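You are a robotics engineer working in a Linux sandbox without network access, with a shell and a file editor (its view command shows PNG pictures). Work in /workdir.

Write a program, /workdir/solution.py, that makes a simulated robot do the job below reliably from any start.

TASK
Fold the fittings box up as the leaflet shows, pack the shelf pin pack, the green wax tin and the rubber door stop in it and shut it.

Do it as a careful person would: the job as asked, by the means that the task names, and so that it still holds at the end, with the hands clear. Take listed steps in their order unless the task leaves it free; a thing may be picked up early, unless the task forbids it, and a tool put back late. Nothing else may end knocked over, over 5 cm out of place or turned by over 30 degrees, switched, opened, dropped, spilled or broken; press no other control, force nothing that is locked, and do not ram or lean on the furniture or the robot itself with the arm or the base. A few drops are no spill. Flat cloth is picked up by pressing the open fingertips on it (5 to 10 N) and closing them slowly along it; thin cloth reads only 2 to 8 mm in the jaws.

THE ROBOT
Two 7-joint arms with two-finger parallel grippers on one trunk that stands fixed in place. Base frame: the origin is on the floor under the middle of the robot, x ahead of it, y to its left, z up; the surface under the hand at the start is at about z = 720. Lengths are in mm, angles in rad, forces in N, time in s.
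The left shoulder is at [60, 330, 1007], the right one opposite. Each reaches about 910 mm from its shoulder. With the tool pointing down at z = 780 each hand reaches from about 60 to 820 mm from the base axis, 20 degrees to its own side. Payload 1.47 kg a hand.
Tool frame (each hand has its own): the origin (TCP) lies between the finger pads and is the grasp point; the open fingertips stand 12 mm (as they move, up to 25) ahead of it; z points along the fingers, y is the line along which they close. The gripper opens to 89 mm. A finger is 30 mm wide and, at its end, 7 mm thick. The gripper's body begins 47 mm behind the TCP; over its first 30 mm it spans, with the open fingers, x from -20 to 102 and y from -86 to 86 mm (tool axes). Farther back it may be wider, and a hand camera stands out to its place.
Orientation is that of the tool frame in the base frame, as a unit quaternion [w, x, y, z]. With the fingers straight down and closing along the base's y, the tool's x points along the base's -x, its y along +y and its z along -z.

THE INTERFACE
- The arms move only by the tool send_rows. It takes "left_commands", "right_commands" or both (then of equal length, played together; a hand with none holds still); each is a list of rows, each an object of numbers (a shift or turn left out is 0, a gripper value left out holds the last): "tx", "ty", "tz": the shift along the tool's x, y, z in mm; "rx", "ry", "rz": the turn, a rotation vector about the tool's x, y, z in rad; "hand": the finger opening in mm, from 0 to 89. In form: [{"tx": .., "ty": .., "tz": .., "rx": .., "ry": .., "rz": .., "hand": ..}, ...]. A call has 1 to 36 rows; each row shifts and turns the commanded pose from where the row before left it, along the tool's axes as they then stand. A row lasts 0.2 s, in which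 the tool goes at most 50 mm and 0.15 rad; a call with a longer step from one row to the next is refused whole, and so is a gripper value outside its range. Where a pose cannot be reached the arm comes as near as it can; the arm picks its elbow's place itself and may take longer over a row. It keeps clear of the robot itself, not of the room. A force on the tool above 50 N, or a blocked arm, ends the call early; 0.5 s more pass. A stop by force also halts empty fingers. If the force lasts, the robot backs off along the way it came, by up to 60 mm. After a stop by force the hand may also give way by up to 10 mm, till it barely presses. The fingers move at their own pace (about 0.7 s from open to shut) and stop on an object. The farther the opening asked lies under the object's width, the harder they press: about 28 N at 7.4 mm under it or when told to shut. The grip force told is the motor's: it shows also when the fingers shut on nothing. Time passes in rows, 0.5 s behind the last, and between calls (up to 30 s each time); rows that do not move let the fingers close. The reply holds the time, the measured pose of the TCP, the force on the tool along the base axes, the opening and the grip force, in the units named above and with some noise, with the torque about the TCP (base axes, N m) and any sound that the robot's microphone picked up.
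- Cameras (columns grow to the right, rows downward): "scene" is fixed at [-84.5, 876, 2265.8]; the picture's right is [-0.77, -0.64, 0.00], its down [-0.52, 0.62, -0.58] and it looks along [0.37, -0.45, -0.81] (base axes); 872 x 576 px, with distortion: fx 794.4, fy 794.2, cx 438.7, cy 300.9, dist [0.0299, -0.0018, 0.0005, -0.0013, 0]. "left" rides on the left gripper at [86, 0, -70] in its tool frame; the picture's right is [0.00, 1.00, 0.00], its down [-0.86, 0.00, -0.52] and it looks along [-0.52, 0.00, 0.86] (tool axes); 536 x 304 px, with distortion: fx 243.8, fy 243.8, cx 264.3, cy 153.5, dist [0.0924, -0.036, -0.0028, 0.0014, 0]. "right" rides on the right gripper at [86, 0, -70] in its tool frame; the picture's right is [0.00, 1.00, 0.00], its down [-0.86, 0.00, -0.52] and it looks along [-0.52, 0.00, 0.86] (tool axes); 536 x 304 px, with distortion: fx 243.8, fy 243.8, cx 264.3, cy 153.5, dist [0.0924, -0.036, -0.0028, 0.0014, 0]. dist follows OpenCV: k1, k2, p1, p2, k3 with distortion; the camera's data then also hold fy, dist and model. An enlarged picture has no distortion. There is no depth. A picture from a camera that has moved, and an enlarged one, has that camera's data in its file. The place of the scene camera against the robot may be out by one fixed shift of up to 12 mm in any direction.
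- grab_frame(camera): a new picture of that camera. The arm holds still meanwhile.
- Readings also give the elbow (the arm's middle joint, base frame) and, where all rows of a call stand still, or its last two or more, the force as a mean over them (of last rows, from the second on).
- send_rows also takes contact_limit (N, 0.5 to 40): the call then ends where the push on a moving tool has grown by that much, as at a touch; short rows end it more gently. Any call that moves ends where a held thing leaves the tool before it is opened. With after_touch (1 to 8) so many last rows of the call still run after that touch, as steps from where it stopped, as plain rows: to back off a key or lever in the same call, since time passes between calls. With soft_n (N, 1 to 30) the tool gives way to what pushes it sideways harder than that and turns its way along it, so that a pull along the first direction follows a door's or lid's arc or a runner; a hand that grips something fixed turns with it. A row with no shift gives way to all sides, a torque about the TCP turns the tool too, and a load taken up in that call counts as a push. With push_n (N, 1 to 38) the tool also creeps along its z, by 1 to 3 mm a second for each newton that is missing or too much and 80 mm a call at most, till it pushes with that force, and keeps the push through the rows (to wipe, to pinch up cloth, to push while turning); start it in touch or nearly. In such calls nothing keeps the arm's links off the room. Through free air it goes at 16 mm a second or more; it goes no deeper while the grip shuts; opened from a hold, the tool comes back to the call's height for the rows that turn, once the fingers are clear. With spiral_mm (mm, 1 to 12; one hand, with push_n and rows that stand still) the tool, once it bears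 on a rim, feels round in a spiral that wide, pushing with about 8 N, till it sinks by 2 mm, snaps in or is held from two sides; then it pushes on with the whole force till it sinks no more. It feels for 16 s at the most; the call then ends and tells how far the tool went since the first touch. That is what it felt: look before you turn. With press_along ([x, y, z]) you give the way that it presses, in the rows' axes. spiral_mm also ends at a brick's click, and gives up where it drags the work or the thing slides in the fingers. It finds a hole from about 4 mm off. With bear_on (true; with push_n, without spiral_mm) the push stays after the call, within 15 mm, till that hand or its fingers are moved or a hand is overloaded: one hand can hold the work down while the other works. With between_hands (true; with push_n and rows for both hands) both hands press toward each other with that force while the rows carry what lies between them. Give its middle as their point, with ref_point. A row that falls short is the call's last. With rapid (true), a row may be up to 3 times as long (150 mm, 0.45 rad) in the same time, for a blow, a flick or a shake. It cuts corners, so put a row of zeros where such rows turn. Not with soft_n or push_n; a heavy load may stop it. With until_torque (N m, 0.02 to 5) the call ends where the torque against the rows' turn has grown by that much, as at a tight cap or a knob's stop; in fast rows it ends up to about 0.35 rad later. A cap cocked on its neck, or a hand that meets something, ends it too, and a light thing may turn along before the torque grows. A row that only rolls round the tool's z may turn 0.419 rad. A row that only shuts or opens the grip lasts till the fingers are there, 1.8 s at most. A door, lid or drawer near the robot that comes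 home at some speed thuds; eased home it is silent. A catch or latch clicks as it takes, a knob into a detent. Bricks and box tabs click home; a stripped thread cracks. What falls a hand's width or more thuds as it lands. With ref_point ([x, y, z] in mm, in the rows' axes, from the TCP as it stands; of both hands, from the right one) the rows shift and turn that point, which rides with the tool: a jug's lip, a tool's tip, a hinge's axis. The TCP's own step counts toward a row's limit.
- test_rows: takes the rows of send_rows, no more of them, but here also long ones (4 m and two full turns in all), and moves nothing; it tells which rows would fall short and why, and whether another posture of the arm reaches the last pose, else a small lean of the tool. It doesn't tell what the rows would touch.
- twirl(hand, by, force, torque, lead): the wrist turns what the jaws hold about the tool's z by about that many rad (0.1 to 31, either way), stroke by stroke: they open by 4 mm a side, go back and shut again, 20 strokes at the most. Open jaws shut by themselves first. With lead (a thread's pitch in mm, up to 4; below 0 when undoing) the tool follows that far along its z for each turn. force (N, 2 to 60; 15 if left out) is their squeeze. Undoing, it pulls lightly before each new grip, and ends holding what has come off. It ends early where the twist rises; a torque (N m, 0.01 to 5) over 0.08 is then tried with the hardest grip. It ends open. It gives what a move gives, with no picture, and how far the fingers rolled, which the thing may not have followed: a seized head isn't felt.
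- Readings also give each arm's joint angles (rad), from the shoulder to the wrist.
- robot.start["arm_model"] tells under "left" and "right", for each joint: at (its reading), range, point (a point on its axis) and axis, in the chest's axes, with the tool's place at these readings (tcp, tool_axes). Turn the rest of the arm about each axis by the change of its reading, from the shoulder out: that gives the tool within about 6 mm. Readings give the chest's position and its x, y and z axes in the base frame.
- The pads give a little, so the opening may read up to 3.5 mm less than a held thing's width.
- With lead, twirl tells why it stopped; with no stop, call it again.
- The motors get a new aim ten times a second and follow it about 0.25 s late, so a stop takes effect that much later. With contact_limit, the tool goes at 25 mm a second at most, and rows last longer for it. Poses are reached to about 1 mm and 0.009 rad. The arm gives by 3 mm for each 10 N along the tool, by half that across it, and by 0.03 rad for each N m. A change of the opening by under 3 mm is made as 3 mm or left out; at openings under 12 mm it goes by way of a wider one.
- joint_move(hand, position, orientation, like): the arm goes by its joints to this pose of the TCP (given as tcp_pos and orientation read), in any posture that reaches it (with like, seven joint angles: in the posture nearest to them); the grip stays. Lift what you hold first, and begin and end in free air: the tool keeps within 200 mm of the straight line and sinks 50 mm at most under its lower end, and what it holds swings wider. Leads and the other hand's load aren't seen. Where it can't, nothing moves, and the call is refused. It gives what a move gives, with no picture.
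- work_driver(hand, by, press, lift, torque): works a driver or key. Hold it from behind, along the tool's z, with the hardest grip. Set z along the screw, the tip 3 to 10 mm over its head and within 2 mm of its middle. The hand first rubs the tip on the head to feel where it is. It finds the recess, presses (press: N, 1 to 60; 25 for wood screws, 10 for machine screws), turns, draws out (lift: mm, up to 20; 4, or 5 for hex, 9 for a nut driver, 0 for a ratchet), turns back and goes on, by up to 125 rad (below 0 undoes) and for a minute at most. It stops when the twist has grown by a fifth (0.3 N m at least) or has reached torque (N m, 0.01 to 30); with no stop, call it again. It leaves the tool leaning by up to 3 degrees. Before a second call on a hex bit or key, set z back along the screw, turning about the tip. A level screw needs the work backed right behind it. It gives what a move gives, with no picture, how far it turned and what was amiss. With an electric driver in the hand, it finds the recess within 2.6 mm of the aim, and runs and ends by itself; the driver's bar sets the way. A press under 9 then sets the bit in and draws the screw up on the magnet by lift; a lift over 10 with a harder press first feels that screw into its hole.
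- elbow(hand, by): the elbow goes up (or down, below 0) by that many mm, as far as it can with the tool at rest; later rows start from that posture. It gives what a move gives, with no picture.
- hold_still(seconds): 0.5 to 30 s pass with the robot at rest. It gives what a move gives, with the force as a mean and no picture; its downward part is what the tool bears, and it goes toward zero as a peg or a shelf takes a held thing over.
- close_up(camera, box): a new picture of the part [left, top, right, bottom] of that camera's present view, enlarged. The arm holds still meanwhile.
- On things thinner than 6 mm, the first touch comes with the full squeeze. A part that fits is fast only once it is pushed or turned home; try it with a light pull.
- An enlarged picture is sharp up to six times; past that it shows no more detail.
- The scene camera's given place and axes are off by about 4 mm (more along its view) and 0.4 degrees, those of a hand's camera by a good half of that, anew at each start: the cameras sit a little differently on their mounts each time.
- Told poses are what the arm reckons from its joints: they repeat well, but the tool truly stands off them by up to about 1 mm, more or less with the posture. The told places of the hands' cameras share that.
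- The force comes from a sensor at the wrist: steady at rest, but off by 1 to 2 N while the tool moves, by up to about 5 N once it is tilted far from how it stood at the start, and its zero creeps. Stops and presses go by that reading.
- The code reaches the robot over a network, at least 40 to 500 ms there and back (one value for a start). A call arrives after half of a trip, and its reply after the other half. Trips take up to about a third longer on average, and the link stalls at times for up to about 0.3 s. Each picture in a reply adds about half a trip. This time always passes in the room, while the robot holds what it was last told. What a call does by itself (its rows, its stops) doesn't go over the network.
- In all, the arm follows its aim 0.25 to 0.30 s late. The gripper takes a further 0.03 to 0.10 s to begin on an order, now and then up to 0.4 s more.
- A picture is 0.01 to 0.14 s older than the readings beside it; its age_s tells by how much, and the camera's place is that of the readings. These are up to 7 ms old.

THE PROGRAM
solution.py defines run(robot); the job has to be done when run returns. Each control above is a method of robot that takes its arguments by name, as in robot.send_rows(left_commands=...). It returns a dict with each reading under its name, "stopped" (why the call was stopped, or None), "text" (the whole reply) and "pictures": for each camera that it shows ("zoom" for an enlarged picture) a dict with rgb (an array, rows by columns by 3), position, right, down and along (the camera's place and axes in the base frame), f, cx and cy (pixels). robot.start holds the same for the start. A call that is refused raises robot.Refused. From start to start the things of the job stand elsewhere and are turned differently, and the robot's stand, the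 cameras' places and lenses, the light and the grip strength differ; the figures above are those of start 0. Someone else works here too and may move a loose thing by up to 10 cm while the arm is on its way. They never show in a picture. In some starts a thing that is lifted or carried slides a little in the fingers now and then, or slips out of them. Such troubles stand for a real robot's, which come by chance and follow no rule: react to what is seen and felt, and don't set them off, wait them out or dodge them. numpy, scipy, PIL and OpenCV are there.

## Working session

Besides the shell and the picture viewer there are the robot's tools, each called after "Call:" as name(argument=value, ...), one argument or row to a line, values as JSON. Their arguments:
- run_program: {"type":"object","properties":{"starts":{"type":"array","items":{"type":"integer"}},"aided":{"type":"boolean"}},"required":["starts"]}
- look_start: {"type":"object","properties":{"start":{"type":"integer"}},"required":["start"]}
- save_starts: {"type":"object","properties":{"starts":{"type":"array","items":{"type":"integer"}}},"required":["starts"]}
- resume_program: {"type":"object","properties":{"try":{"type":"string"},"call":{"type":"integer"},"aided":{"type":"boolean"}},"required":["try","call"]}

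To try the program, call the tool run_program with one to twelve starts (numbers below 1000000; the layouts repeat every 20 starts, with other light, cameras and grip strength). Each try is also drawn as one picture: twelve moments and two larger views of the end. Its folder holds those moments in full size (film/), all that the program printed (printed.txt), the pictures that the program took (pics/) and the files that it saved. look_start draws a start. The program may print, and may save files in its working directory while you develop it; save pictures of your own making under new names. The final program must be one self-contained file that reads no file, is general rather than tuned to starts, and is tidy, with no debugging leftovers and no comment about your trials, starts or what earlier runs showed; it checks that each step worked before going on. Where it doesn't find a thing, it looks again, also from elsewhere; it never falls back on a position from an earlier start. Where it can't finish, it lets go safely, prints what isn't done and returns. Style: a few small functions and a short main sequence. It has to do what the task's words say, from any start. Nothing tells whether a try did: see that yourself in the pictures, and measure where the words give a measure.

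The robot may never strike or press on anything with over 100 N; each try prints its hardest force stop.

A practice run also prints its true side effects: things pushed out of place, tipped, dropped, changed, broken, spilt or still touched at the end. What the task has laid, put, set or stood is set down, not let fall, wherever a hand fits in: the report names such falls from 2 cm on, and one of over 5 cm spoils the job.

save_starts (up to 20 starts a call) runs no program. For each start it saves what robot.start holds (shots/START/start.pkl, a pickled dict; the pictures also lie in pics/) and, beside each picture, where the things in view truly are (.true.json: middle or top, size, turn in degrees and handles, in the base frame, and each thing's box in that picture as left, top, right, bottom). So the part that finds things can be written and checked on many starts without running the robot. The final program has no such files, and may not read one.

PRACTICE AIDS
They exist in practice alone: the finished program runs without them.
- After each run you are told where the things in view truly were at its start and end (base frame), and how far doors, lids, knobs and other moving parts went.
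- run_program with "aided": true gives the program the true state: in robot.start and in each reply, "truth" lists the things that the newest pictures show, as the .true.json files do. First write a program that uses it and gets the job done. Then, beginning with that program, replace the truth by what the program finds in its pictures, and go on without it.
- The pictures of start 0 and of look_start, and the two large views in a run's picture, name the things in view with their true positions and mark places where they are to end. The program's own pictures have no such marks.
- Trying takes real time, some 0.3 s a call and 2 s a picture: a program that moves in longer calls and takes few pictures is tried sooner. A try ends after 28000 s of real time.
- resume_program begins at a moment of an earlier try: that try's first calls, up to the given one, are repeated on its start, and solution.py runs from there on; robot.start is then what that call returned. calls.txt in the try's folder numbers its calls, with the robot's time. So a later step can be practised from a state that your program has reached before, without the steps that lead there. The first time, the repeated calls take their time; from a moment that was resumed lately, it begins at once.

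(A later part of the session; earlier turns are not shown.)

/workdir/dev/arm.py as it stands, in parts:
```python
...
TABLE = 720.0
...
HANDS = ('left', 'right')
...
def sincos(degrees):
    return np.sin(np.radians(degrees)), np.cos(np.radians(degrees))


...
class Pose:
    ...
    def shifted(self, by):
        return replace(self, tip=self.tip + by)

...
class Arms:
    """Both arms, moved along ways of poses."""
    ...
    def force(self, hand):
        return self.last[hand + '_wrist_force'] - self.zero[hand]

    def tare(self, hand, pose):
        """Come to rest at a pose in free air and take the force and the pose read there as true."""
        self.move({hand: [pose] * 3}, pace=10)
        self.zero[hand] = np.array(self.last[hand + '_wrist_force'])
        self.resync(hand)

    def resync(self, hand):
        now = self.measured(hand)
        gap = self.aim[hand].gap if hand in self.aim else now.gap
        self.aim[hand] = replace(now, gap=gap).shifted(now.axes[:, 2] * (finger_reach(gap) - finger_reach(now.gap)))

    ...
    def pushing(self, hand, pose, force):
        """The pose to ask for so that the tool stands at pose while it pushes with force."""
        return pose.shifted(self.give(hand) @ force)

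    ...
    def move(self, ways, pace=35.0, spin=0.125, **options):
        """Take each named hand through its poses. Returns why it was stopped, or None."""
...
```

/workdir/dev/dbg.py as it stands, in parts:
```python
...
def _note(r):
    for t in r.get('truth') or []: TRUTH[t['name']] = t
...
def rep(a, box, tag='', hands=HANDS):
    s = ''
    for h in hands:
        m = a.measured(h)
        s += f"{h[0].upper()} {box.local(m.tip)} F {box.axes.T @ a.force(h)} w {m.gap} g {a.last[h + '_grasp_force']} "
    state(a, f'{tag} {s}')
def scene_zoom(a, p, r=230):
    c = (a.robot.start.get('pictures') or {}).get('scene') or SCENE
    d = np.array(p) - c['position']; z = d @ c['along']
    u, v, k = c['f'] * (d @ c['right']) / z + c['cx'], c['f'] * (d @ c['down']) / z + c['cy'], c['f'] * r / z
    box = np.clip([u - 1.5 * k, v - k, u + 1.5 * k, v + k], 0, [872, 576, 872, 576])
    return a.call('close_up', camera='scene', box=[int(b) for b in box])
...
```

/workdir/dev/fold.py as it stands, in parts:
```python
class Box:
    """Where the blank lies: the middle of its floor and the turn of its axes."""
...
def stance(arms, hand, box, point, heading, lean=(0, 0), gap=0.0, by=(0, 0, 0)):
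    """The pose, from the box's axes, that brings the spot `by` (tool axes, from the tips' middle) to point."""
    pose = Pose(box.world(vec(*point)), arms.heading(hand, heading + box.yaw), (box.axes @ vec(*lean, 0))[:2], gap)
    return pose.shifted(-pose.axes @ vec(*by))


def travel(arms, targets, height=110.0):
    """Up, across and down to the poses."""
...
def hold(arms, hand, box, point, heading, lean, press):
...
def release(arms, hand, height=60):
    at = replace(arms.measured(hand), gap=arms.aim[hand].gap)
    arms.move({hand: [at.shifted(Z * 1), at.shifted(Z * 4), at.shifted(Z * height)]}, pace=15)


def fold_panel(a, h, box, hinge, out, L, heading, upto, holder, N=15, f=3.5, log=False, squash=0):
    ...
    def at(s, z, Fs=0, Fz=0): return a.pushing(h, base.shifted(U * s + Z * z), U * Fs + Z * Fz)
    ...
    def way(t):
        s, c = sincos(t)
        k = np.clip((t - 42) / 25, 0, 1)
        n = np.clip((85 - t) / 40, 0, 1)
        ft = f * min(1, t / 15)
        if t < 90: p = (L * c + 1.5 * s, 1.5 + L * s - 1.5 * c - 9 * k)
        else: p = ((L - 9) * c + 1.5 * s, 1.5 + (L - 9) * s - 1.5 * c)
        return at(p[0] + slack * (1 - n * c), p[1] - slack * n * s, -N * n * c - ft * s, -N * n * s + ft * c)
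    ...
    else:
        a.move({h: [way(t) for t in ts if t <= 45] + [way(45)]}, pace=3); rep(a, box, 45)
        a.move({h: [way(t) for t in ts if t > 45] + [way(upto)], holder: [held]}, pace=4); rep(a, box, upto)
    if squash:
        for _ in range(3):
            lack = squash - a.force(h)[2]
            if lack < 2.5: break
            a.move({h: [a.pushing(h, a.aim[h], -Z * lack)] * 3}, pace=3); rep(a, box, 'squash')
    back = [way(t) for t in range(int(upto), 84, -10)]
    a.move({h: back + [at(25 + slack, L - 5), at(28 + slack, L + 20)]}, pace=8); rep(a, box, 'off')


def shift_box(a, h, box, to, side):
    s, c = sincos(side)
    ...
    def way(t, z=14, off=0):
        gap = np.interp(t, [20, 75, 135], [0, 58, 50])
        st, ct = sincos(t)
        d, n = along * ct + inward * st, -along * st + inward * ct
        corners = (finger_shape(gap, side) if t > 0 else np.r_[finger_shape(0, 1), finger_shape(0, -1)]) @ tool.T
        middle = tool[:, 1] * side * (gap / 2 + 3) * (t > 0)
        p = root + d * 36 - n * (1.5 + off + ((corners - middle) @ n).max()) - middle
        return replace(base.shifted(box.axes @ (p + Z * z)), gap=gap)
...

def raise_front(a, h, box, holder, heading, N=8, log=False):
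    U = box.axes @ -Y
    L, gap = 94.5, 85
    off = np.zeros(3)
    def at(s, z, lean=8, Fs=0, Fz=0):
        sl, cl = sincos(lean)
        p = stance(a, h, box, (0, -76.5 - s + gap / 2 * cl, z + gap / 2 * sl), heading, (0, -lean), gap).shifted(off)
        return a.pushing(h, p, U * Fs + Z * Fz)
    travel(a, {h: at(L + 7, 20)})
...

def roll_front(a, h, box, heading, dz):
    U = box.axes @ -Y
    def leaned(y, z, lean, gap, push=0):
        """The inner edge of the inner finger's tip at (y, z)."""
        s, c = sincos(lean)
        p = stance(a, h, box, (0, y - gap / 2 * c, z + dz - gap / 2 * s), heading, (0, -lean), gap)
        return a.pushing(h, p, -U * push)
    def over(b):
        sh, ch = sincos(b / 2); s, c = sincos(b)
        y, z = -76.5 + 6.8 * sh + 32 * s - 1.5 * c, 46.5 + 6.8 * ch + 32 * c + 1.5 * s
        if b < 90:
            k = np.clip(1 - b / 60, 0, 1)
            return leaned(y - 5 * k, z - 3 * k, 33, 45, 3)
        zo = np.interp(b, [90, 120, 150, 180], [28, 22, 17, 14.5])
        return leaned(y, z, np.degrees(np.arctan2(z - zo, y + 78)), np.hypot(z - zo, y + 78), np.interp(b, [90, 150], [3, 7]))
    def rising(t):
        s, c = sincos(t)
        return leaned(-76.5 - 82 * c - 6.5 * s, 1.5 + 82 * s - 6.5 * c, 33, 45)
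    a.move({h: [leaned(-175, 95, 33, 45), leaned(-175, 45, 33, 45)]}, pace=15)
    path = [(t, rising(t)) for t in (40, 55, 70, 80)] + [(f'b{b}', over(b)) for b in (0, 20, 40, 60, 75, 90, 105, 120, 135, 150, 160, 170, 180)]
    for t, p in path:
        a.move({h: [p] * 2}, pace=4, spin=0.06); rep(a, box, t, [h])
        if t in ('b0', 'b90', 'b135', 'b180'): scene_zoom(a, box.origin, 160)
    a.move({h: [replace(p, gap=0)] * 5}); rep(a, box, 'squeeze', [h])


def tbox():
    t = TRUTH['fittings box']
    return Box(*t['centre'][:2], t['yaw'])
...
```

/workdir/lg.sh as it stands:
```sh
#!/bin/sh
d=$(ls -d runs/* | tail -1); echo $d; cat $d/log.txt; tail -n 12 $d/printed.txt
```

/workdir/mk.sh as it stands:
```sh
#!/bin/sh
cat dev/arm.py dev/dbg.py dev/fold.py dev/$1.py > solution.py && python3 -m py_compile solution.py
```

Call:
resume_program(
  try="024_start1",
  call=66,
  aided=true,
)

```text
start 1: the program ran to its end; ended at 269 s after 52 calls; force stops 0; side effects: fb box is still touched; picture: runs/026_start1/film.png
truly, at the start (base frame, mm): fittings box middle [538.0, -135.0, 722.0], turned -157.0 degrees; shelf pin pack middle [634.0, 244.0, 733.0], turned 9.0 degrees; fittings box inside top [539.0, -136.0, 723.0], turned -157.0 degrees; green wax tin middle [458.0, 93.0, 732.0], turned -17.0 degrees; rubber door stop middle [559.0, 119.0, 735.0], turned -4.0 degrees; fittings box right side middle [424.0, -184.0, 722.0], turned to -0.0 degrees (shut 90.0, open 0.0); fittings box inner wall middle [478.0, 3.0, 722.0], turned to 0.0 degrees (shut 90.0, open 0.0); watch cushion middle [433.0, 370.0, 737.0], turned -90.0 degrees; fittings box right front ear middle [384.0, -91.0, 722.0], turned to -0.0 degrees (shut 90.0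, open 0.0); fittings box right back ear middle [464.0, -275.0, 722.0], turned to 0.0 degrees (shut 90.0, open 0.0); watch cushion middle [513.0, 370.0, 737.0], turned -90.0 degrees; fittings box wall top middle [488.0, -20.0, 722.0], turned to 0.0 degrees (shut 90.0, open 0.0); fittings box front wall middle [498.0, -44.0, 722.0], turned to -0.0 degrees (shut 90.0, open 0.0); fittings box back wall middle [577.0, -226.0, 722.0], turned to -0.1 degrees (shut 90.0, open 0.0); watch cushion middle [593.0, 370.0, 737.0], turned -90.0 degrees; fittings box left front ear middle [611.0, 8.0, 722.0], turned to -0.0 degrees (shut 90.0, open 0.0)
truly, at the end (base frame, mm): fittings box middle [518.0, -175.0, 721.0], turned -180.0 degrees; shelf pin pack middle [634.0, 244.0, 733.0], turned 9.0 degrees; fittings box inside top [518.0, -177.0, 723.0], turned -180.0 degrees; green wax tin middle [458.0, 93.0, 732.0], turned -17.0 degrees; rubber door stop middle [559.0, 119.0, 735.0], turned -4.0 degrees; fittings box back wall middle [518.0, -275.0, 721.0], turned to 0.0 degrees (shut 90.0, open 0.0); fittings box front wall middle [517.0, -76.0, 722.0], turned to 0.5 degrees (shut 90.0, open 0.0); fittings box wall top middle [517.0, -50.0, 722.0], turned to -0.1 degrees (shut 90.0, open 0.0); fittings box right front ear middle [443.0, -102.0, 745.0], turned to 87.6 degrees (shut 90.0, open 0.0); fittings box left front ear middle [592.0, -103.0, 746.0], turned to 91.5 degrees (shut 90.0, open 0.0); fittings box right back ear middle [441.0, -252.0, 745.0], turned to 83.5 degrees (shut 90.0, open 0.0); fittings box left back ear middle [596.0, -248.0, 746.0], turned to 90.0 degrees (shut 90.0, open 0.0); fittings box inner wall middle [517.0, -25.0, 722.0], turned to 0.1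 degrees (shut 90.0, open 0.0); fittings box right side middle [415.0, -176.0, 744.0], turned to 87.1 degrees (shut 90.0, open 0.0); fittings box left side middle [621.0, -175.0, 744.0], turned to 85.9 degrees (shut 90.0, open 0.0); fittings box lid middle [519.0, -369.0, 722.0], turned to -0.0 degrees (shut 90.0, open 0.0)
truly, parts that move: fittings box right side turns from 90 (shut) to 0 (open) degrees: -0 at the start, -0 to 87.1 on the way, 87.1 at the end; fittings box inner wall turns from 90 (shut) to 0 (open) degrees: 0 at the start, 0 to 9 on the way, 0.1 at the end; fittings box right front ear turns from 90 (shut) to 0 (open) degrees: -0 at the start, -0 to 87.6 on the way, 87.6 at the end; fittings box right back ear turns from 90 (shut) to 0 (open) degrees: 0 at the start, 0 to 83.5 on the way, 83.5 at the end; fittings box wall top turns from 90 (shut) to 0 (open) degrees: 0 at the start, -0.1 to 10.3 on the way, -0.1 at the end; fittings box front wall turns from 90 (shut) to 0 (open) degrees: -0 at the start, -0 to 14.3 on the way, 0.5 at the end; fittings box back wall turns from 90 (shut) to 0 (open) degrees: -0.1 at the start, -0.1 to -0 on the way, 0 at the end; fittings box left front ear turns from 90 (shut) to 0 (open) degrees: -0 at the start, -0 to 91.6 on the way, 91.5 at the end
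```

```bash
cd /workdir && ./lg.sh | cut -c1-260
```

```text
runs/026_start1
hold L [   3.  -186.   108.3] F [ 0.1 -0.1  0.1] w 0.0 g 22.8 R [ 0.6 44.9  3.5] F [ 0.7 -0.1 35.6] w 0.0 g 21.1  [6] t 199.9 box [517.0, -176.0, 721.0] -180.0 0 | Lback_ear=90.0 Lfront_ear=91.6 Lside=85.9 Rback_ear=83.5 Rfront_ear=87.6 Rside=87.1
down L [   0.1 -136.2    6.7] F [ 1.2 -0.8  4.1] w 85.8 g 1.5 R [ 0.6 44.9  3.5] F [ 0.4 -0.1 35.4] w 0.0 g 20.7  [9] t 204.8 box [517.0, -176.0, 721.0] -180.0 0 | 
press L [   0.1 -128.3    6.2] F [-0.2 -6.5  2.1] w 86.4 g 3.4 R [ 0.6 44.8  3.6] F [-0.2  3.6 35.9] w 0.0 g 21.1  [11] t 208.0 box [517.0, -176.0, 721.0] -180.0 0 | 
press L [   0.1 -128.3    6.3] F [-0.3 -6.9  1.1] w 86.4 g 4.0 R [ 0.6 44.8  3.6] F [-0.2  3.5 35.9] w 0.0 g 20.5  [12] t 209.3 box [517.0, -176.0, 721.0] -180.0 0 | 
slack 0.3304252821060487 [ 0.  -0.9 -0. ]
3 L [  -0.  -128.2   13.1] F [ 0.8 -8.1 -0.3] w 86.8 g 4.2  [13] t 210.6 box [517.0, -176.0, 721.0] -180.0 0 | front_wall=1.7 inner_wall=1.1 wall_top=1.3
6 L [  -0.2 -128.7   22.7] F [ 0.8 -7.4 -0.2] w 86.4 g 4.4  [14] t 212.1 box [517.0, -176.0, 721.0] -180.0 0 | front_wall=3.4 inner_wall=2.2 wall_top=2.6
10 L [  -0.1 -130.    36. ] F [-0.1 -6.  -0.3] w 86.4 g 3.9  [15] t 213.8 box [517.0, -176.0, 721.0] -180.0 0 | front_wall=5.9 inner_wall=3.6 wall_top=4.2
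14 L [  -0.3 -131.6   48.7] F [ 1.1 -6.1  0.3] w 86.4 g 4.1  [16] t 215.3 box [517.0, -176.0, 721.0] -180.0 0 | front_wall=8.2 inner_wall=5.5 wall_top=6.3
18 L [  -0.3 -129.6   54.7] F [ 1.4 -6.4 -0.1] w 86.4 g 4.0  [17] t 216.6 box [518.0, -176.0, 721.0] -180.0 0 | front_wall=10.5 inner_wall=6.9 wall_top=7.8
24 L [  -0.4 -125.6   63.9] F [ 0.9 -5.6  0. ] w 86.4 g 3.3  [18] t 218.1 box [518.0, -176.0, 721.0] -180.0 0 | front_wall=14.3 inner_wall=9.0 wall_top=10.3
30 L [  -0.1 -117.1   73.3] F [ 0.3 -0.  -0.3] w 85.0 g 0.1  [19] t 219.6 box [517.0, -176.0, 721.0] -180.0 0 | front_wall=0.5 inner_wall=0.1 wall_top=-0.1
37 L [  -0.4 -111.3   82.9] F [ 0.2 -0.  -0.3] w 85.0 g 0.0  [20] t 221.1 box [518.0, -176.0, 721.0] -180.0 0 | 
45 L [  -0.1 -102.    91.5] F [ 0.1 -0.3 -0.3] w 85.0 g 0.0  [21] t 222.8 box [518.0, -176.0, 721.0] -180.0 0 | 
55 L [ -0.3 -89.3 101.3] F [ 0.1 -0.1 -0.2] w 85.0 g 0.1  [22] t 224.7 box [518.0, -176.0, 721.0] -180.0 0 | 
65 L [ -0.3 -75.2 100.3] F [ 0.2 -0.4 -0.5] w 85.0 g 0.1  [23] t 226.4 box [518.0, -176.0, 721.0] -180.0 0 | 
75 L [ -0.6 -59.8  97.8] F [ 0.1 -0.1 -0.1] w 85.0 g 0.2  [24] t 228.1 box [518.0, -176.0, 721.0] -180.0 0 | 
85 L [ -0.  -47.1 100.7] F [ 0.4 -0.  -0.4] w 85.0 g 0.0  [25] t 229.8 box [518.0, -176.0, 721.0] -180.0 0 | 
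92 L [ -0.  -38.  100.4] F [ 0.2 -0.2 -0.3] w 85.0 g 0.1  [26] t 231.3 box [518.0, -176.0, 721.0] -180.0 0 | 
off L [  -1.2 -189.7   63. ] F [ 0.2 -0.3 -0.2] w 85.0 g 0.1  [28] t 237.0 box [518.0, -176.0, 721.0] -180.0 0 | 
40 L [  -1.8 -161.2   35.6] F [ 0.2 -0.2 -0.5] w 45.1 g 0.1  [30] t 241.4 box [518.0, -176.0, 721.0] -180.0 0 | 
55 L [  -1.4 -146.5   52.7] F [ 0.1 -0.4 -0.4] w 45.1 g 0.0  [31] t 243.5 box [518.0, -176.0, 721.0] -180.0 0 | 
70 L [  -2.  -128.1   63. ] F [ 0.3 -0.1 -0.3] w 45.1 g 0.0  [32] t 245.6 box [518.0, -176.0, 721.0] -180.0 0 | 
80 L [  -1.6 -115.    68.5] F [ 0.4 -0.2 -0.3] w 45.1 g 0.1  [33] t 247.3 box [518.0, -176.0, 721.0] -180.0 0 | 
b0 L [ -1.3 -98.8  69.4] F [ 0.2 -0.4 -0.3] w 45.1 g 0.1  [34] t 249.0 box [518.0, -176.0, 721.0] -180.0 0 | 
b20 L [ -1.4 -85.5  69.1] F [-0.  -0.2 -0.1] w 45.1 g 0.2  [36] t 250.9 box [518.0, -176.0, 721.0] -180.0 0 | 
b40 L [ -1.1 -72.3  64.4] F [ 0.1 -0.1 -0.3] w 45.1 g 0.0  [37] t 252.7 box [518.0, -176.0, 721.0] -180.0 0 | 
b60 L [ -1.2 -61.4  57. ] F [ 0.1 -0.1 -0.3] w 45.1 g 0.0  [38] t 254.3 box [518.0, -176.0, 721.0] -180.0 0 | 
b75 L [ -0.9 -58.3  48.7] F [ 0.2 -0.1 -0.3] w 45.1 g 0.2  [39] t 255.8 box [518.0, -176.0, 721.0] -180.0 0 | 
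b90 L [ -1.  -55.8  39.3] F [ 0.1 -0.2 -0.1] w 45.1 g 0.1  [40] t 257.3 box [518.0, -176.0, 721.0] -180.0 0 | 
b105 L [ -0.7 -55.1  34. ] F [ 0.5 -0.  -0.2] w 42.3 g 0.0  [42] t 258.9 box [518.0, -175.0, 721.0] -180.0 0 | 
b120 L [ -1.  -56.3  28.6] F [ 0.3 -0.3 -0.2] w 38.1 g 0.2  [43] t 260.2 box [518.0, -175.0, 721.0] -180.0 0 | 
b135 L [ -0.7 -57.1  23.1] F [ 0.1 -0.  -0.2] w 32.9 g 0.1  [44] t 261.5 box [518.0, -175.0, 721.0] -180.0 0 | 
b150 L [ -0.5 -59.9  19.7] F [ 0.3 -0.1 -0.3] w 25.5 g 0.0  [46] t 263.0 box [518.0, -175.0, 721.0] -180.0 0 | 
b160 L [  0.1 -61.7  17.1] F [-0.  -0.2  0. ] w 20.3 g 0.0  [47] t 264.3 box [518.0, -175.0, 721.0] -180.0 0 | 
b170 L [ -0.2 -64.5  16.2] F [ 0.2 -0.  -0.4] w 15.7 g 0.1  [48] t 265.6 box [518.0, -175.0, 721.0] -180.0 0 | 
b180 L [  0.1 -67.6  15.1] F [ 0.2  0.2 -0.2] w 9.1 g 0.2  [49] t 266.7 box [518.0, -175.0, 721.0] -180.0 0 | 
squeeze L [ -0.  -67.5  14.5] F [ 0.2 -0.1 -0.2] w 0.0 g 20.5  [51] t 268.9 box [518.0, -175.0, 721.0] -180.0 0 | 
```

```bash
cd /workdir && python3 - <<'EOF'
s = open('dev/fold.py').read()
s = s.replace("""    back = [way(t) for t in range(int(upto), 84, -10)]
    a.move({h: back + [at(25 + slack, L - 5), at(28 + slack, L + 20)]}, pace=8); rep(a, box, 'off')
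""", """    back = [way(t) for t in range(int(upto), 84, -10)]
    if upto < 90: a.move({h: [at(L * 0.7 + slack, L * 0.6), at(L + 12, 15)]}, pace=8); rep(a, box, 'off')
    else: a.move({h: back + [at(25 + slack, L - 5), at(28 + slack, L + 20)]}, pace=8); rep(a, box, 'off')
    return base.tip[2] - TABLE
""")
i = s.index('def raise_front'); j = s.index('def tbox')
new = '''def roll_front(a, h, box, heading, dz):
    U = box.axes @ -Y
    def leaned(y, z, lean, gap, push=0):
        """The inner edge of the inner finger's tip at (y, z)."""
        s, c = sincos(lean)
        p = stance(a, h, box, (0, y - gap / 2 * c, z + dz - gap / 2 * s), heading, (0, -lean), gap)
        return a.pushing(h, p, -U * push)
    def over(b):
        sh, ch = sincos(b / 2); s, c = sincos(b)
        y, z = -76.5 + 6.8 * sh + 32 * s - 1.5 * c, 46.5 + 6.8 * ch + 32 * c + 1.5 * s
        if b < 90:
            k = np.clip(1 - b / 60, 0, 1)
            return leaned(y - 5 * k, z - 3 * k, 33, 45, 3)
        zo = np.interp(b, [90, 120, 150, 180], [28, 22, 17, 14.5])
        return leaned(y, z, np.degrees(np.arctan2(z - zo, y + 78)), np.hypot(z - zo, y + 78), np.interp(b, [90, 150], [3, 7]))
    def rising(t):
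        s, c = sincos(t)
        return leaned(-76.5 - 60 * c - 5, 60 * s - 3, 33, np.interp(t, [30, 70], [0, 45]), 4)
    a.move({h: [leaned(-183, 6, 33, 0)]}, pace=15)
    path = [('in', leaned(y, 6, 33, 0)) for y in (-165, -155)] + [(t, rising(t)) for t in (12, 20, 30, 40, 50, 60, 70, 80, 90, 100)] + [(f'b{b}', over(b)) for b in (45, 60, 75, 90, 105, 120, 135, 150, 160, 170, 180)]
    for t, p in path:
        a.move({h: [p] * 2}, pace=4, spin=0.06); rep(a, box, t, [h])
        if t in (30, 'b45', 'b90', 'b135', 'b180'): scene_zoom(a, box.origin, 160)
    a.move({h: [replace(p, gap=0)] * 5}); rep(a, box, 'squeeze', [h])


'''
open('dev/fold.py','w').write(s[:i]+new+s[j:])
EOF
cat > dev/e11.py <<'EOF'
def run(robot):
    a = Arms(robot); _note(robot.start)
    box = Box(517, -176, 180)
    scene_zoom(a, box.origin)
    box = tbox()
    hold(a, 'right', box, (0, 45), 0, (0, 25), 36); rep(a, box, 'hold')
    dz = fold_panel(a, 'left', box, (0, -121.5), (0, -1), 49.5, 0, 75, 'right', log=True)
    roll_front(a, 'left', box, 0, dz)
    scene_zoom(a, box.origin)
EOF
./mk.sh e11
```

```text
(no output)
```

Call:
resume_program(
  try="024_start1",
  call=66,
  aided=true,
)

```text
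start 1: the program ran to its end; ended at 266 s after 54 calls; force stops 0; side effects: fb box is still touched; fb box front is still touched; fb box inner is still touched; picture: runs/027_start1/film.png
truly, at the start (base frame, mm): fittings box middle [538.0, -135.0, 722.0], turned -157.0 degrees; shelf pin pack middle [634.0, 244.0, 733.0], turned 9.0 degrees; fittings box inside top [539.0, -136.0, 723.0], turned -157.0 degrees; green wax tin middle [458.0, 93.0, 732.0], turned -17.0 degrees; rubber door stop middle [559.0, 119.0, 735.0], turned -4.0 degrees; fittings box right side middle [424.0, -184.0, 722.0], turned to -0.0 degrees (shut 90.0, open 0.0); fittings box inner wall middle [478.0, 3.0, 722.0], turned to 0.0 degrees (shut 90.0, open 0.0); watch cushion middle [433.0, 370.0, 737.0], turned -90.0 degrees; fittings box right front ear middle [384.0, -91.0, 722.0], turned to -0.0 degrees (shut 90.0, open 0.0); fittings box right back ear middle [464.0, -275.0, 722.0], turned to 0.0 degrees (shut 90.0, open 0.0); watch cushion middle [513.0, 370.0, 737.0], turned -90.0 degrees; fittings box wall top middle [488.0, -20.0, 722.0], turned to 0.0 degrees (shut 90.0, open 0.0); fittings box front wall middle [498.0, -44.0, 722.0], turned to -0.0 degrees (shut 90.0, open 0.0); fittings box back wall middle [577.0, -226.0, 722.0], turned to -0.1 degrees (shut 90.0, open 0.0); watch cushion middle [593.0, 370.0, 737.0], turned -90.0 degrees; fittings box left front ear middle [611.0, 8.0, 722.0], turned to -0.0 degrees (shut 90.0, open 0.0)
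truly, at the end (base frame, mm): fittings box middle [518.0, -176.0, 721.0], turned -180.0 degrees; shelf pin pack middle [634.0, 244.0, 733.0], turned 9.0 degrees; fittings box inside top [518.0, -178.0, 723.0], turned -180.0 degrees; green wax tin middle [458.0, 93.0, 732.0], turned -17.0 degrees; rubber door stop middle [559.0, 119.0, 735.0], turned -4.0 degrees; fittings box wall top middle [517.0, -103.0, 768.0], turned to 56.5 degrees (shut 90.0, open 0.0); fittings box inner wall middle [517.0, -106.0, 748.0], turned to 122.4 degrees (shut 90.0, open 0.0); fittings box front wall middle [517.0, -100.0, 744.0], turned to 90.7 degrees (shut 90.0, open 0.0); fittings box back wall middle [519.0, -276.0, 721.0], turned to 0.0 degrees (shut 90.0, open 0.0); fittings box left front ear middle [591.0, -103.0, 745.0], turned to 90.0 degrees (shut 90.0, open 0.0); fittings box right front ear middle [444.0, -104.0, 745.0], turned to 90.0 degrees (shut 90.0, open 0.0); fittings box right back ear middle [441.0, -253.0, 745.0], turned to 83.5 degrees (shut 90.0, open 0.0); fittings box left back ear middle [595.0, -249.0, 745.0], turned to 90.0 degrees (shut 90.0, open 0.0); fittings box right side middle [415.0, -177.0, 744.0], turned to 87.7 degrees (shut 90.0, open 0.0); fittings box left side middle [620.0, -176.0, 744.0], turned to 87.5 degrees (shut 90.0, open 0.0); fittings box lid middle [519.0, -370.0, 721.0], turned to -0.0 degrees (shut 90.0, open 0.0)
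truly, parts that move: fittings box right side turns from 90 (shut) to 0 (open) degrees: -0 at the start, -0 to 87.7 on the way, 87.7 at the end; fittings box inner wall turns from 90 (shut) to 0 (open) degrees: 0 at the start, 0 to 125.8 on the way, 122.4 at the end; fittings box right front ear turns from 90 (shut) to 0 (open) degrees: -0 at the start, -0 to 99 on the way, 90 at the end; fittings box right back ear turns from 90 (shut) to 0 (open) degrees: 0 at the start, 0 to 83.5 on the way, 83.5 at the end; fittings box wall top turns from 90 (shut) to 0 (open) degrees: 0 at the start, 0 to 56.5 on the way, 56.5 at the end; fittings box front wall turns from 90 (shut) to 0 (open) degrees: -0 at the start, -0.1 to 90.9 on the way, 90.7 at the end; fittings box back wall turns from 90 (shut) to 0 (open) degrees: -0.1 at the start, -0.1 to -0 on the way, 0 at the end; fittings box left front ear turns from 90 (shut) to 0 (open) degrees: -0 at the start, -0 to 98.4 on the way, 90 at the end
```

```bash
cd /workdir && ./lg.sh | cut -c1-260 | sed 's/ R \[ *0\.[0-9] 4[0-9][^|]*\] t / t /'
```

```text
runs/027_start1
hold L [   3.  -186.   108.3] F [ 0.1 -0.   0.1] w 0.0 g 22.4 t 199.7 box [517.0, -176.0, 721.0] -180.0 0 | Lback_ear=90.0 Lfront_ear=91.6 Lside=85.9 Rback_ear=83.5 Rfront_ear=87.6 Rside=87.1
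down L [   0.5 -182.9    0. ] F [ 0.1 -0.4  2.6] w 0.0 g 22.4 t 204.5 box [517.0, -176.0, 721.0] -180.0 0 | 
press L [  -0.4 -176.9   -0.1] F [ -1.6 -12.    2.4] w 0.0 g 21.8 t 208.3 box [517.0, -176.0, 721.0] -180.0 0 | 
press L [  -0.4 -176.4   -0.1] F [  0.4 -15.3   3.6] w 0.0 g 22.4 t 209.6 box [517.0, -176.0, 721.0] -180.0 0 | 
5 L [  -0.5 -176.3    2.9] F [ -1.  -14.5   0.1] w 0.0 g 22.1 t 210.9 box [517.0, -176.0, 721.0] -180.0 0 | inner_wall=1.5 wall_top=1.6
10 L [  -0.3 -175.7    7.8] F [ -0.8 -13.7   0.6] w 0.0 g 22.6 t 212.2 box [517.0, -176.0, 721.0] -180.0 0 | front_wall=1.1 inner_wall=3.6 wall_top=3.8
15 L [  -0.5 -174.9   12. ] F [  1.  -14.7   1.6] w 0.0 g 22.3 t 213.5 box [518.0, -176.0, 721.0] -180.0 0 | inner_wall=5.9 wall_top=6.0
20 L [  -0.5 -173.9   15.3] F [ -0.  -14.3   1.9] w 0.0 g 22.4 t 214.8 box [518.0, -176.0, 721.0] -180.0 0 | front_wall=2.1 inner_wall=7.6 wall_top=7.8
28 L [  -0.5 -171.7   20.7] F [ -0.1 -14.4   2.6] w 0.0 g 23.2 t 216.1 box [518.0, -176.0, 721.0] -180.0 0 | front_wall=2.8 inner_wall=10.4 wall_top=10.7
35 L [  -0.7 -170.    24.7] F [ -0.5 -15.1   3.6] w 0.0 g 22.4 t 217.4 box [518.0, -176.0, 721.0] -180.0 0 | inner_wall=13.1 wall_top=13.4
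45 L [  -0.6 -164.1   31.1] F [ -0.4 -13.6   6.1] w 0.0 g 22.7 t 218.7 box [518.0, -176.0, 721.0] -180.0 0 | front_wall=-0.0 inner_wall=20.3 wall_top=22.3
55 L [  -0.8 -160.4   34.4] F [  1.8 -13.9   8.9] w 0.0 g 22.6 t 220.0 box [518.0, -176.0, 721.0] -180.0 0 | inner_wall=26.3 wall_top=23.1
65 L [  -0.7 -152.4   39.8] F [  3.  -12.   12.7] w 0.0 g 22.5 t 221.3 box [518.0, -176.0, 721.0] -180.0 0 | inner_wall=39.9 wall_top=22.3
75 L [  -1.2 -140.8   44.4] F [ 2.6 -6.8 11.3] w 0.0 g 23.3 t 222.8 box [518.0, -176.0, 721.0] -180.0 0 | inner_wall=59.6 wall_top=19.8
off L [  -0.2 -186.8   15.4] F [ 0.2 -0.1 -0.3] w 0.0 g 22.9 t 225.1 box [518.0, -176.0, 721.0] -180.0 0 | inner_wall=25.6 wall_top=7.8
in L [  -0.8 -165.2    6.2] F [-0.  -1.1 -0.1] w 0.0 g 22.6  [25] t 228.7 box [518.0, -176.0, 721.0] -180.0 0 | front_wall=1.0 inner_wall=27.0 wall_top=8.6
in L [  -0.6 -154.6    6.1] F [ 0.2 -1.5 -0.3] w 0.0 g 22.6  [26] t 230.2 box [518.0, -176.0, 721.0] -180.0 0 | front_wall=3.1 inner_wall=32.6 wall_top=11.1
12 L [  -0.7 -141.2    9.1] F [ 0.4 -6.  -0.3] w 0.0 g 22.9  [27] t 232.1 box [518.0, -176.0, 721.0] -180.0 0 | front_wall=8.7 inner_wall=39.5 wall_top=15.0
20 L [  -0.7 -137.8   16.6] F [-0.1 -4.9 -1.5] w 0.0 g 22.6  [28] t 233.6 box [518.0, -176.0, 721.0] -180.0 0 | front_wall=16.5
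30 L [  -0.3 -132.4   26.2] F [-0.5 -3.  -2.3] w 0.0 g 22.8  [29] t 235.1 box [518.0, -176.0, 721.0] -180.0 0 | front_wall=26.4
40 L [  -0.  -130.4   32.6] F [ 0.1 -2.5 -1.9] w 10.8 g 0.1  [31] t 236.6 box [518.0, -176.0, 721.0] -180.0 0 | front_wall=30.7 inner_wall=38.4
50 L [   0.4 -127.4   36.9] F [ 0.2 -3.  -1.5] w 22.4 g 0.0  [32] t 238.0 box [518.0, -176.0, 721.0] -180.0 0 | front_wall=37.7
60 L [   0.2 -123.3   40.4] F [ 0.2 -3.  -0.8] w 33.9 g 0.0  [33] t 239.3 box [518.0, -176.0, 721.0] -180.0 0 | front_wall=46.3
70 L [   0.6 -118.5   42.3] F [ 1.1 -3.   0.4] w 45.8 g 0.2  [34] t 240.6 box [518.0, -176.0, 721.0] -180.0 0 | front_wall=55.1
80 L [   0.3 -108.4   44.8] F [ 0.7 -2.9  0.8] w 45.8 g 0.1  [35] t 242.1 box [518.0, -176.0, 721.0] -180.0 0 | front_wall=64.0
90 L [  0.3 -97.3  46.7] F [ 1.2 -3.1  2.4] w 46.5 g 0.2  [36] t 243.5 box [518.0, -176.0, 721.0] -180.0 0 | front_wall=70.7
100 L [  0.3 -87.   47.1] F [ 0.5 -2.7  3.3] w 47.2 g 0.9  [37] t 245.0 box [518.0, -176.0, 721.0] -180.0 0 | front_wall=76.8 Rfront_ear=88.2
b45 L [  0.4 -70.9  63.9] F [-0.  -2.   0.3] w 45.8 g 0.0  [38] t 247.3 box [518.0, -176.0, 721.0] -180.0 0 | front_wall=87.5 inner_wall=34.2 Rfront_ear=89.3 wall_top=12.6
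b60 L [  0.7 -63.8  58. ] F [ 1.1 -2.3  1.3] w 45.5 g 0.1  [40] t 249.1 box [518.0, -176.0, 721.0] -180.0 0 | front_wall=90.6 inner_wall=42.2 Rfront_ear=90.1 wall_top=16.1
b75 L [  0.1 -59.9  50.7] F [ 0.7 -2.4  2.6] w 45.8 g 0.1  [41] t 251.3 box [518.0, -176.0, 721.0] -180.0 0 | inner_wall=52.1 Rfront_ear=91.3 wall_top=20.5
b90 L [  0.2 -58.2  44.1] F [ 2.3 -5.   6.3] w 45.5 g 2.1  [42] t 252.8 box [518.0, -176.0, 721.0] -180.0 0 | inner_wall=60.2 Lfront_ear=94.8 Rfront_ear=95.1 wall_top=25.0
b105 L [ -0.4 -58.   38.1] F [ 3.3 -6.2  7.2] w 42.7 g 3.3  [44] t 254.4 box [518.0, -176.0, 721.0] -180.0 0 | inner_wall=71.8 Lfront_ear=97.4 Rfront_ear=97.9 wall_top=28.9
b120 L [ -0.7 -59.3  32.7] F [ 2.1 -6.6  8.2] w 36.8 g 3.4  [45] t 255.7 box [518.0, -176.0, 721.0] -180.0 0 | inner_wall=85.4 Lfront_ear=98.4 Rfront_ear=99.0
b135 L [ -1.1 -61.7  28.7] F [ 2.7 -7.8  9.4] w 31.8 g 5.1  [46] t 257.0 box [518.0, -176.0, 721.0] -180.0 0 | inner_wall=100.9 Lfront_ear=94.9 Rfront_ear=95.3 wall_top=26.6
b150 L [ -1.5 -64.9  24.9] F [ 2.2 -8.3 10.2] w 24.8 g 5.0  [48] t 258.5 box [518.0, -176.0, 721.0] -180.0 0 | inner_wall=117.5 Lfront_ear=91.2 Rfront_ear=91.6 wall_top=25.7
b160 L [ -1.7 -66.2  22.3] F [ 2.2 -7.4  9.7] w 22.0 g 6.2  [49] t 260.3 box [518.0, -176.0, 721.0] -180.0 0 | inner_wall=125.4 Lfront_ear=90.0 Rfront_ear=90.1 wall_top=24.6
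b170 L [ -1.9 -67.9  21.5] F [ 0.1 -4.4  8.5] w 19.2 g 13.3  [50] t 262.2 box [518.0, -176.0, 721.0] -180.0 0 | Lside=86.7 wall_top=30.8
b180 L [ -1.6 -70.   20.4] F [ 1.5 -5.5  9.3] w 15.0 g 20.2  [51] t 263.8 box [518.0, -176.0, 721.0] -180.0 0 | wall_top=40.7
squeeze L [ -1.6 -72.8  18.7] F [ 1.9 -8.   8.5] w 9.4 g 27.6  [53] t 266.0 box [518.0, -176.0, 721.0] -180.0 0 | inner_wall=123.1 Lside=87.5 wall_top=55.3
```

```bash
cd /workdir && cat > dev/e12.py <<'EOF'
def relax(a, h):
    a.move({h: [a.pushing(h, a.aim[h], a.force(h))] * 3}, pace=3); a.resync(h)
def run(robot):
    a = Arms(robot); _note(robot.start)
    box = Box(518, -176, 180)
    scene_zoom(a, box.origin, 160)
    a.aim['left'] = replace(a.aim['left'], gap=9.4)
    relax(a, 'left'); rep(a, box, 'relaxed')
    relax(a, 'right'); rep(a, box, 'relaxed')
    release(a, 'right', 80)
    a.move({'left': [stance(a, 'left', box, (0, -73, 18), 0, (0, 0), 9.4)] * 2}, pace=3, spin=0.05); rep(a, box, 'upright')
    top = stance(a, 'right', box, (-75, -73, 54), 90, (-22, 0))
    travel(a, {'right': top.shifted(Z * 10)})
    a.tare('right', top.shifted(Z * 4))
    for f in (5, 10, 15, 20, 25, 30, 35):
        a.move({'right': [a.pushing('right', top.shifted(-Z * (1 + f * 0.1)), -Z * f)] * 3}, pace=3); rep(a, box, f)
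    scene_zoom(a, box.origin, 160)
    a.move({'left': [replace(a.aim['left'], gap=30)] * 4}); rep(a, box, 'open')
    release(a, 'right', 80); rep(a, box, 'off')
    release(a, 'left', 120); rep(a, box, 'off')
    scene_zoom(a, box.origin, 160)
EOF
./mk.sh e12
```

```text
(no output)
```

Call:
resume_program(
  try="027_start1",
  call=53,
  aided=true,
)

```text
start 1: the program crashed; ended at 136 s after 2 calls; force stops 0; side effects: fb box inner is still touched; picture: runs/028_start1/film.png
truly, at the start (base frame, mm): fittings box middle [538.0, -135.0, 722.0], turned -157.0 degrees; shelf pin pack middle [634.0, 244.0, 733.0], turned 9.0 degrees; fittings box inside top [539.0, -136.0, 723.0], turned -157.0 degrees; green wax tin middle [458.0, 93.0, 732.0], turned -17.0 degrees; rubber door stop middle [559.0, 119.0, 735.0], turned -4.0 degrees; fittings box right side middle [424.0, -184.0, 722.0], turned to -0.0 degrees (shut 90.0, open 0.0); fittings box inner wall middle [478.0, 3.0, 722.0], turned to 0.0 degrees (shut 90.0, open 0.0); watch cushion middle [433.0, 370.0, 737.0], turned -90.0 degrees; fittings box right front ear middle [384.0, -91.0, 722.0], turned to -0.0 degrees (shut 90.0, open 0.0); fittings box right back ear middle [464.0, -275.0, 722.0], turned to 0.0 degrees (shut 90.0, open 0.0); watch cushion middle [513.0, 370.0, 737.0], turned -90.0 degrees; fittings box wall top middle [488.0, -20.0, 722.0], turned to 0.0 degrees (shut 90.0, open 0.0); fittings box front wall middle [498.0, -44.0, 722.0], turned to -0.0 degrees (shut 90.0, open 0.0); fittings box back wall middle [577.0, -226.0, 722.0], turned to -0.1 degrees (shut 90.0, open 0.0); watch cushion middle [593.0, 370.0, 737.0], turned -90.0 degrees; fittings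 box left front ear middle [611.0, 8.0, 722.0], turned to -0.0 degrees (shut 90.0, open 0.0)
truly, at the end (base frame, mm): fittings box middle [512.0, -171.0, 722.0], turned 179.0 degrees; shelf pin pack middle [634.0, 244.0, 733.0], turned 9.0 degrees; fittings box inside top [512.0, -172.0, 723.0], turned 179.0 degrees; green wax tin middle [458.0, 93.0, 732.0], turned -17.0 degrees; rubber door stop middle [559.0, 119.0, 735.0], turned -4.0 degrees; fittings box inner wall middle [514.0, -20.0, 721.0], turned to 0.0 degrees (shut 90.0, open 0.0); fittings box left back ear middle [629.0, -265.0, 743.0], turned to -40.9 degrees (shut 90.0, open 0.0); fittings box wall top middle [513.0, -45.0, 722.0], turned to -0.0 degrees (shut 90.0, open 0.0); fittings box front wall middle [513.0, -71.0, 722.0], turned to 0.0 degrees (shut 90.0, open 0.0); fittings box left side middle [614.0, -172.0, 744.0], turned to 88.4 degrees (shut 90.0, open 0.0); fittings box left front ear middle [586.0, -99.0, 745.0], turned to 91.7 degrees (shut 90.0, open 0.0); fittings box left lid wing middle [623.0, -368.0, 722.0], turned to 0.0 degrees (shut 90.0, open 0.0); fittings box right front ear middle [393.0, -74.0, 744.0], turned to -40.4 degrees (shut 90.0, open 0.0); fittings box back wall middle [510.0, -270.0, 722.0], turned to -0.0 degrees (shut 90.0, open 0.0); fittings box lid middle [509.0, -364.0, 721.0], turned to 0.0 degrees (shut 90.0, open 0.0); fittings box right side middle [410.0, -169.0, 744.0], turned to 89.3 degrees (shut 90.0, open 0.0)
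truly, parts that move: fittings box right side turns from 90 (shut) to 0 (open) degrees: -0 at the start, -0 to 161.6 on the way, 89.3 at the end; fittings box inner wall turns from 90 (shut) to 0 (open) degrees: 0 at the start, 0 to 0.4 on the way, 0 at the end; fittings box right front ear turns from 90 (shut) to 0 (open) degrees: -0 at the start, -78.9 to -0 on the way, -40.4 at the end; fittings box right back ear turns from 90 (shut) to 0 (open) degrees: 0 at the start, -78.9 to 0 on the way, -40.5 at the end; fittings box wall top turns from 90 (shut) to 0 (open) degrees: 0 at the start, -0.1 to 0.3 on the way, -0 at the end; fittings box front wall turns from 90 (shut) to 0 (open) degrees: -0 at the start, -1 to -0 on the way, 0 at the end; fittings box back wall turns from 90 (shut) to 0 (open) degrees: -0.1 at the start, -0.1 to 0.2 on the way, -0 at the end; fittings box left front ear turns from 90 (shut) to 0 (open) degrees: -0 at the start, -78.9 to 170.4 on the way, 91.7 at the end
Traceback (most recent call last):
  File "solution.py", line 408, in run
    relax(a, 'left'); rep(a, box, 'relaxed')
    ~~~~~^^^^^^^^^^^
  File "solution.py", line 402, in relax
    a.move({h: [a.pushing(h, a.aim[h], a.force(h))] * 3}, pace=3); a.resync(h)
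    ~~~~~~^^^^^^^^^^^^^^^^^^^^^^^^^^^^^^^^^^^^^^^^^^^^^^^^^^^^^^^
  File "solution.py", line 168, in move
    self.check_reached(hand)
    ~~~~~~~~~~~~~~~~~~^^^^^^
  File "solution.py", line 185, in check_reached
    raise Trouble(f'the {hand} hand cannot reach {aim.tip.round()}')
<run_path>.Trouble: the left hand cannot reach [520. -21. 744.]
```

```bash
cd /workdir && ./lg.sh | cut -c1-260; ls runs/028_start1/pics
```

```text
runs/028_start1
  File "solution.py", line 408, in run
    relax(a, 'left'); rep(a, box, 'relaxed')
    ~~~~~^^^^^^^^^^^
  File "solution.py", line 402, in relax
    a.move({h: [a.pushing(h, a.aim[h], a.force(h))] * 3}, pace=3); a.resync(h)
    ~~~~~~^^^^^^^^^^^^^^^^^^^^^^^^^^^^^^^^^^^^^^^^^^^^^^^^^^^^^^^
  File "solution.py", line 168, in move
    self.check_reached(hand)
    ~~~~~~~~~~~~~~~~~~^^^^^^
  File "solution.py", line 185, in check_reached
    raise Trouble(f'the {hand} hand cannot reach {aim.tip.round()}')
<run_path>.Trouble: the left hand cannot reach [520. -21. 744.]
075_zoom.json
075_zoom.png
```

```bash
cd /workdir && tail -4 runs/027_start1/calls.txt
```

```text
117 263.8 s send_rows
118 264.0 s close_up
119 266.0 s send_rows
120 266.1 s close_up
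```

Call:
resume_program(
  try="027_start1",
  call=119,
  aided=true,
)

```text
start 1: the program crashed; ended at 270 s after 3 calls; force stops 0; side effects: fb box is still touched; fb box front is still touched; fb box inner is still touched; picture: runs/029_start1/film.png
truly, at the start (base frame, mm): fittings box middle [538.0, -135.0, 722.0], turned -157.0 degrees; shelf pin pack middle [634.0, 244.0, 733.0], turned 9.0 degrees; fittings box inside top [539.0, -136.0, 723.0], turned -157.0 degrees; green wax tin middle [458.0, 93.0, 732.0], turned -17.0 degrees; rubber door stop middle [559.0, 119.0, 735.0], turned -4.0 degrees; fittings box right side middle [424.0, -184.0, 722.0], turned to -0.0 degrees (shut 90.0, open 0.0); fittings box inner wall middle [478.0, 3.0, 722.0], turned to 0.0 degrees (shut 90.0, open 0.0); watch cushion middle [433.0, 370.0, 737.0], turned -90.0 degrees; fittings box right front ear middle [384.0, -91.0, 722.0], turned to -0.0 degrees (shut 90.0, open 0.0); fittings box right back ear middle [464.0, -275.0, 722.0], turned to 0.0 degrees (shut 90.0, open 0.0); watch cushion middle [513.0, 370.0, 737.0], turned -90.0 degrees; fittings box wall top middle [488.0, -20.0, 722.0], turned to 0.0 degrees (shut 90.0, open 0.0); fittings box front wall middle [498.0, -44.0, 722.0], turned to -0.0 degrees (shut 90.0, open 0.0); fittings box back wall middle [577.0, -226.0, 722.0], turned to -0.1 degrees (shut 90.0, open 0.0); watch cushion middle [593.0, 370.0, 737.0], turned -90.0 degrees; fittings box left front ear middle [611.0, 8.0, 722.0], turned to -0.0 degrees (shut 90.0, open 0.0)
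truly, at the end (base frame, mm): fittings box middle [518.0, -177.0, 722.0], turned -180.0 degrees; shelf pin pack middle [634.0, 244.0, 733.0], turned 9.0 degrees; fittings box inside top [518.0, -179.0, 723.0], turned -180.0 degrees; green wax tin middle [458.0, 93.0, 732.0], turned -17.0 degrees; rubber door stop middle [559.0, 119.0, 735.0], turned -4.0 degrees; fittings box wall top middle [518.0, -104.0, 769.0], turned to 52.8 degrees (shut 90.0, open 0.0); fittings box inner wall middle [518.0, -108.0, 749.0], turned to 122.0 degrees (shut 90.0, open 0.0); fittings box front wall middle [518.0, -101.0, 745.0], turned to 90.6 degrees (shut 90.0, open 0.0); fittings box back wall middle [518.0, -276.0, 721.0], turned to 0.2 degrees (shut 90.0, open 0.0); fittings box right front ear middle [445.0, -104.0, 746.0], turned to 89.9 degrees (shut 90.0, open 0.0); fittings box left front ear middle [592.0, -104.0, 746.0], turned to 89.9 degrees (shut 90.0, open 0.0); fittings box right back ear middle [441.0, -253.0, 745.0], turned to 83.5 degrees (shut 90.0, open 0.0); fittings box left back ear middle [595.0, -250.0, 745.0], turned to 90.0 degrees (shut 90.0, open 0.0); fittings box right side middle [416.0, -177.0, 744.0], turned to 87.9 degrees (shut 90.0, open 0.0); fittings box left side middle [621.0, -177.0, 744.0], turned to 87.8 degrees (shut 90.0, open 0.0); fittings box lid middle [518.0, -370.0, 722.0], turned to -0.0 degrees (shut 90.0, open 0.0)
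truly, parts that move: fittings box right side turns from 90 (shut) to 0 (open) degrees: -0 at the start, -0 to 87.9 on the way, 87.9 at the end; fittings box inner wall turns from 90 (shut) to 0 (open) degrees: 0 at the start, 0 to 125.8 on the way, 122 at the end; fittings box right front ear turns from 90 (shut) to 0 (open) degrees: -0 at the start, -0 to 99 on the way, 89.9 at the end; fittings box right back ear turns from 90 (shut) to 0 (open) degrees: 0 at the start, 0 to 83.5 on the way, 83.5 at the end; fittings box wall top turns from 90 (shut) to 0 (open) degrees: 0 at the start, 0 to 56 on the way, 52.8 at the end; fittings box front wall turns from 90 (shut) to 0 (open) degrees: -0 at the start, -0.1 to 90.9 on the way, 90.6 at the end; fittings box back wall turns from 90 (shut) to 0 (open) degrees: -0.1 at the start, -0.1 to 0.2 on the way, 0.2 at the end; fittings box left front ear turns from 90 (shut) to 0 (open) degrees: -0 at the start, -0 to 98.4 on the way, 89.9 at the end
Traceback (most recent call last):
  File "solution.py", line 409, in run
    relax(a, 'right'); rep(a, box, 'relaxed')
    ~~~~~^^^^^^^^^^^^
  File "solution.py", line 402, in relax
    a.move({h: [a.pushing(h, a.aim[h], a.force(h))] * 3}, pace=3); a.resync(h)
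    ~~~~~~^^^^^^^^^^^^^^^^^^^^^^^^^^^^^^^^^^^^^^^^^^^^^^^^^^^^^^^
  File "solution.py", line 168, in move
    self.check_reached(hand)
    ~~~~~~~~~~~~~~~~~~^^^^^^
  File "solution.py", line 185, in check_reached
    raise Trouble(f'the {hand} hand cannot reach {aim.tip.round()}')
<run_path>.Trouble: the right hand cannot reach [ 522. -222.  739.]
```

```bash
cd /workdir && ./lg.sh | cut -c1-260; ls runs/029_start1/pics
```

```text
runs/029_start1
relaxed L [  1.2 -71.   16.9] F [1.3 2.  0.3] w 12.2 g 11.3 R [ 0.9 45.7  3.5] F [ 2.   2.7 36.1] w 0.0 g 21.2  [2] t 267.7 box [518.0, -176.0, 721.0] -180.0 0 | front_wall=90.6 inner_wall=123.5 Lback_ear=90.0 Lfront_ear=89.9 Lside=87.7 Rback_ear=83.5 Rfront_e
  File "solution.py", line 409, in run
    relax(a, 'right'); rep(a, box, 'relaxed')
    ~~~~~^^^^^^^^^^^^
  File "solution.py", line 402, in relax
    a.move({h: [a.pushing(h, a.aim[h], a.force(h))] * 3}, pace=3); a.resync(h)
    ~~~~~~^^^^^^^^^^^^^^^^^^^^^^^^^^^^^^^^^^^^^^^^^^^^^^^^^^^^^^^
  File "solution.py", line 168, in move
    self.check_reached(hand)
    ~~~~~~~~~~~~~~~~~~^^^^^^
  File "solution.py", line 185, in check_reached
    raise Trouble(f'the {hand} hand cannot reach {aim.tip.round()}')
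<run_path>.Trouble: the right hand cannot reach [ 522. -222.  739.]
155_zoom.json
155_zoom.png
```

```bash
cd /workdir && cat >> dev/dbg.py <<'EOF'
def resume_sync(a):
    for h in HANDS:
        if np.linalg.norm(a.force(h)) > 4: a.aim[h] = a.pushing(h, a.aim[h], -a.force(h))
EOF
sed -i 's/    box = Box(518, -176, 180)/    box = Box(518, -176, 180); resume_sync(a)/' dev/e12.py && ./mk.sh e12
```

```text
(no output)
```

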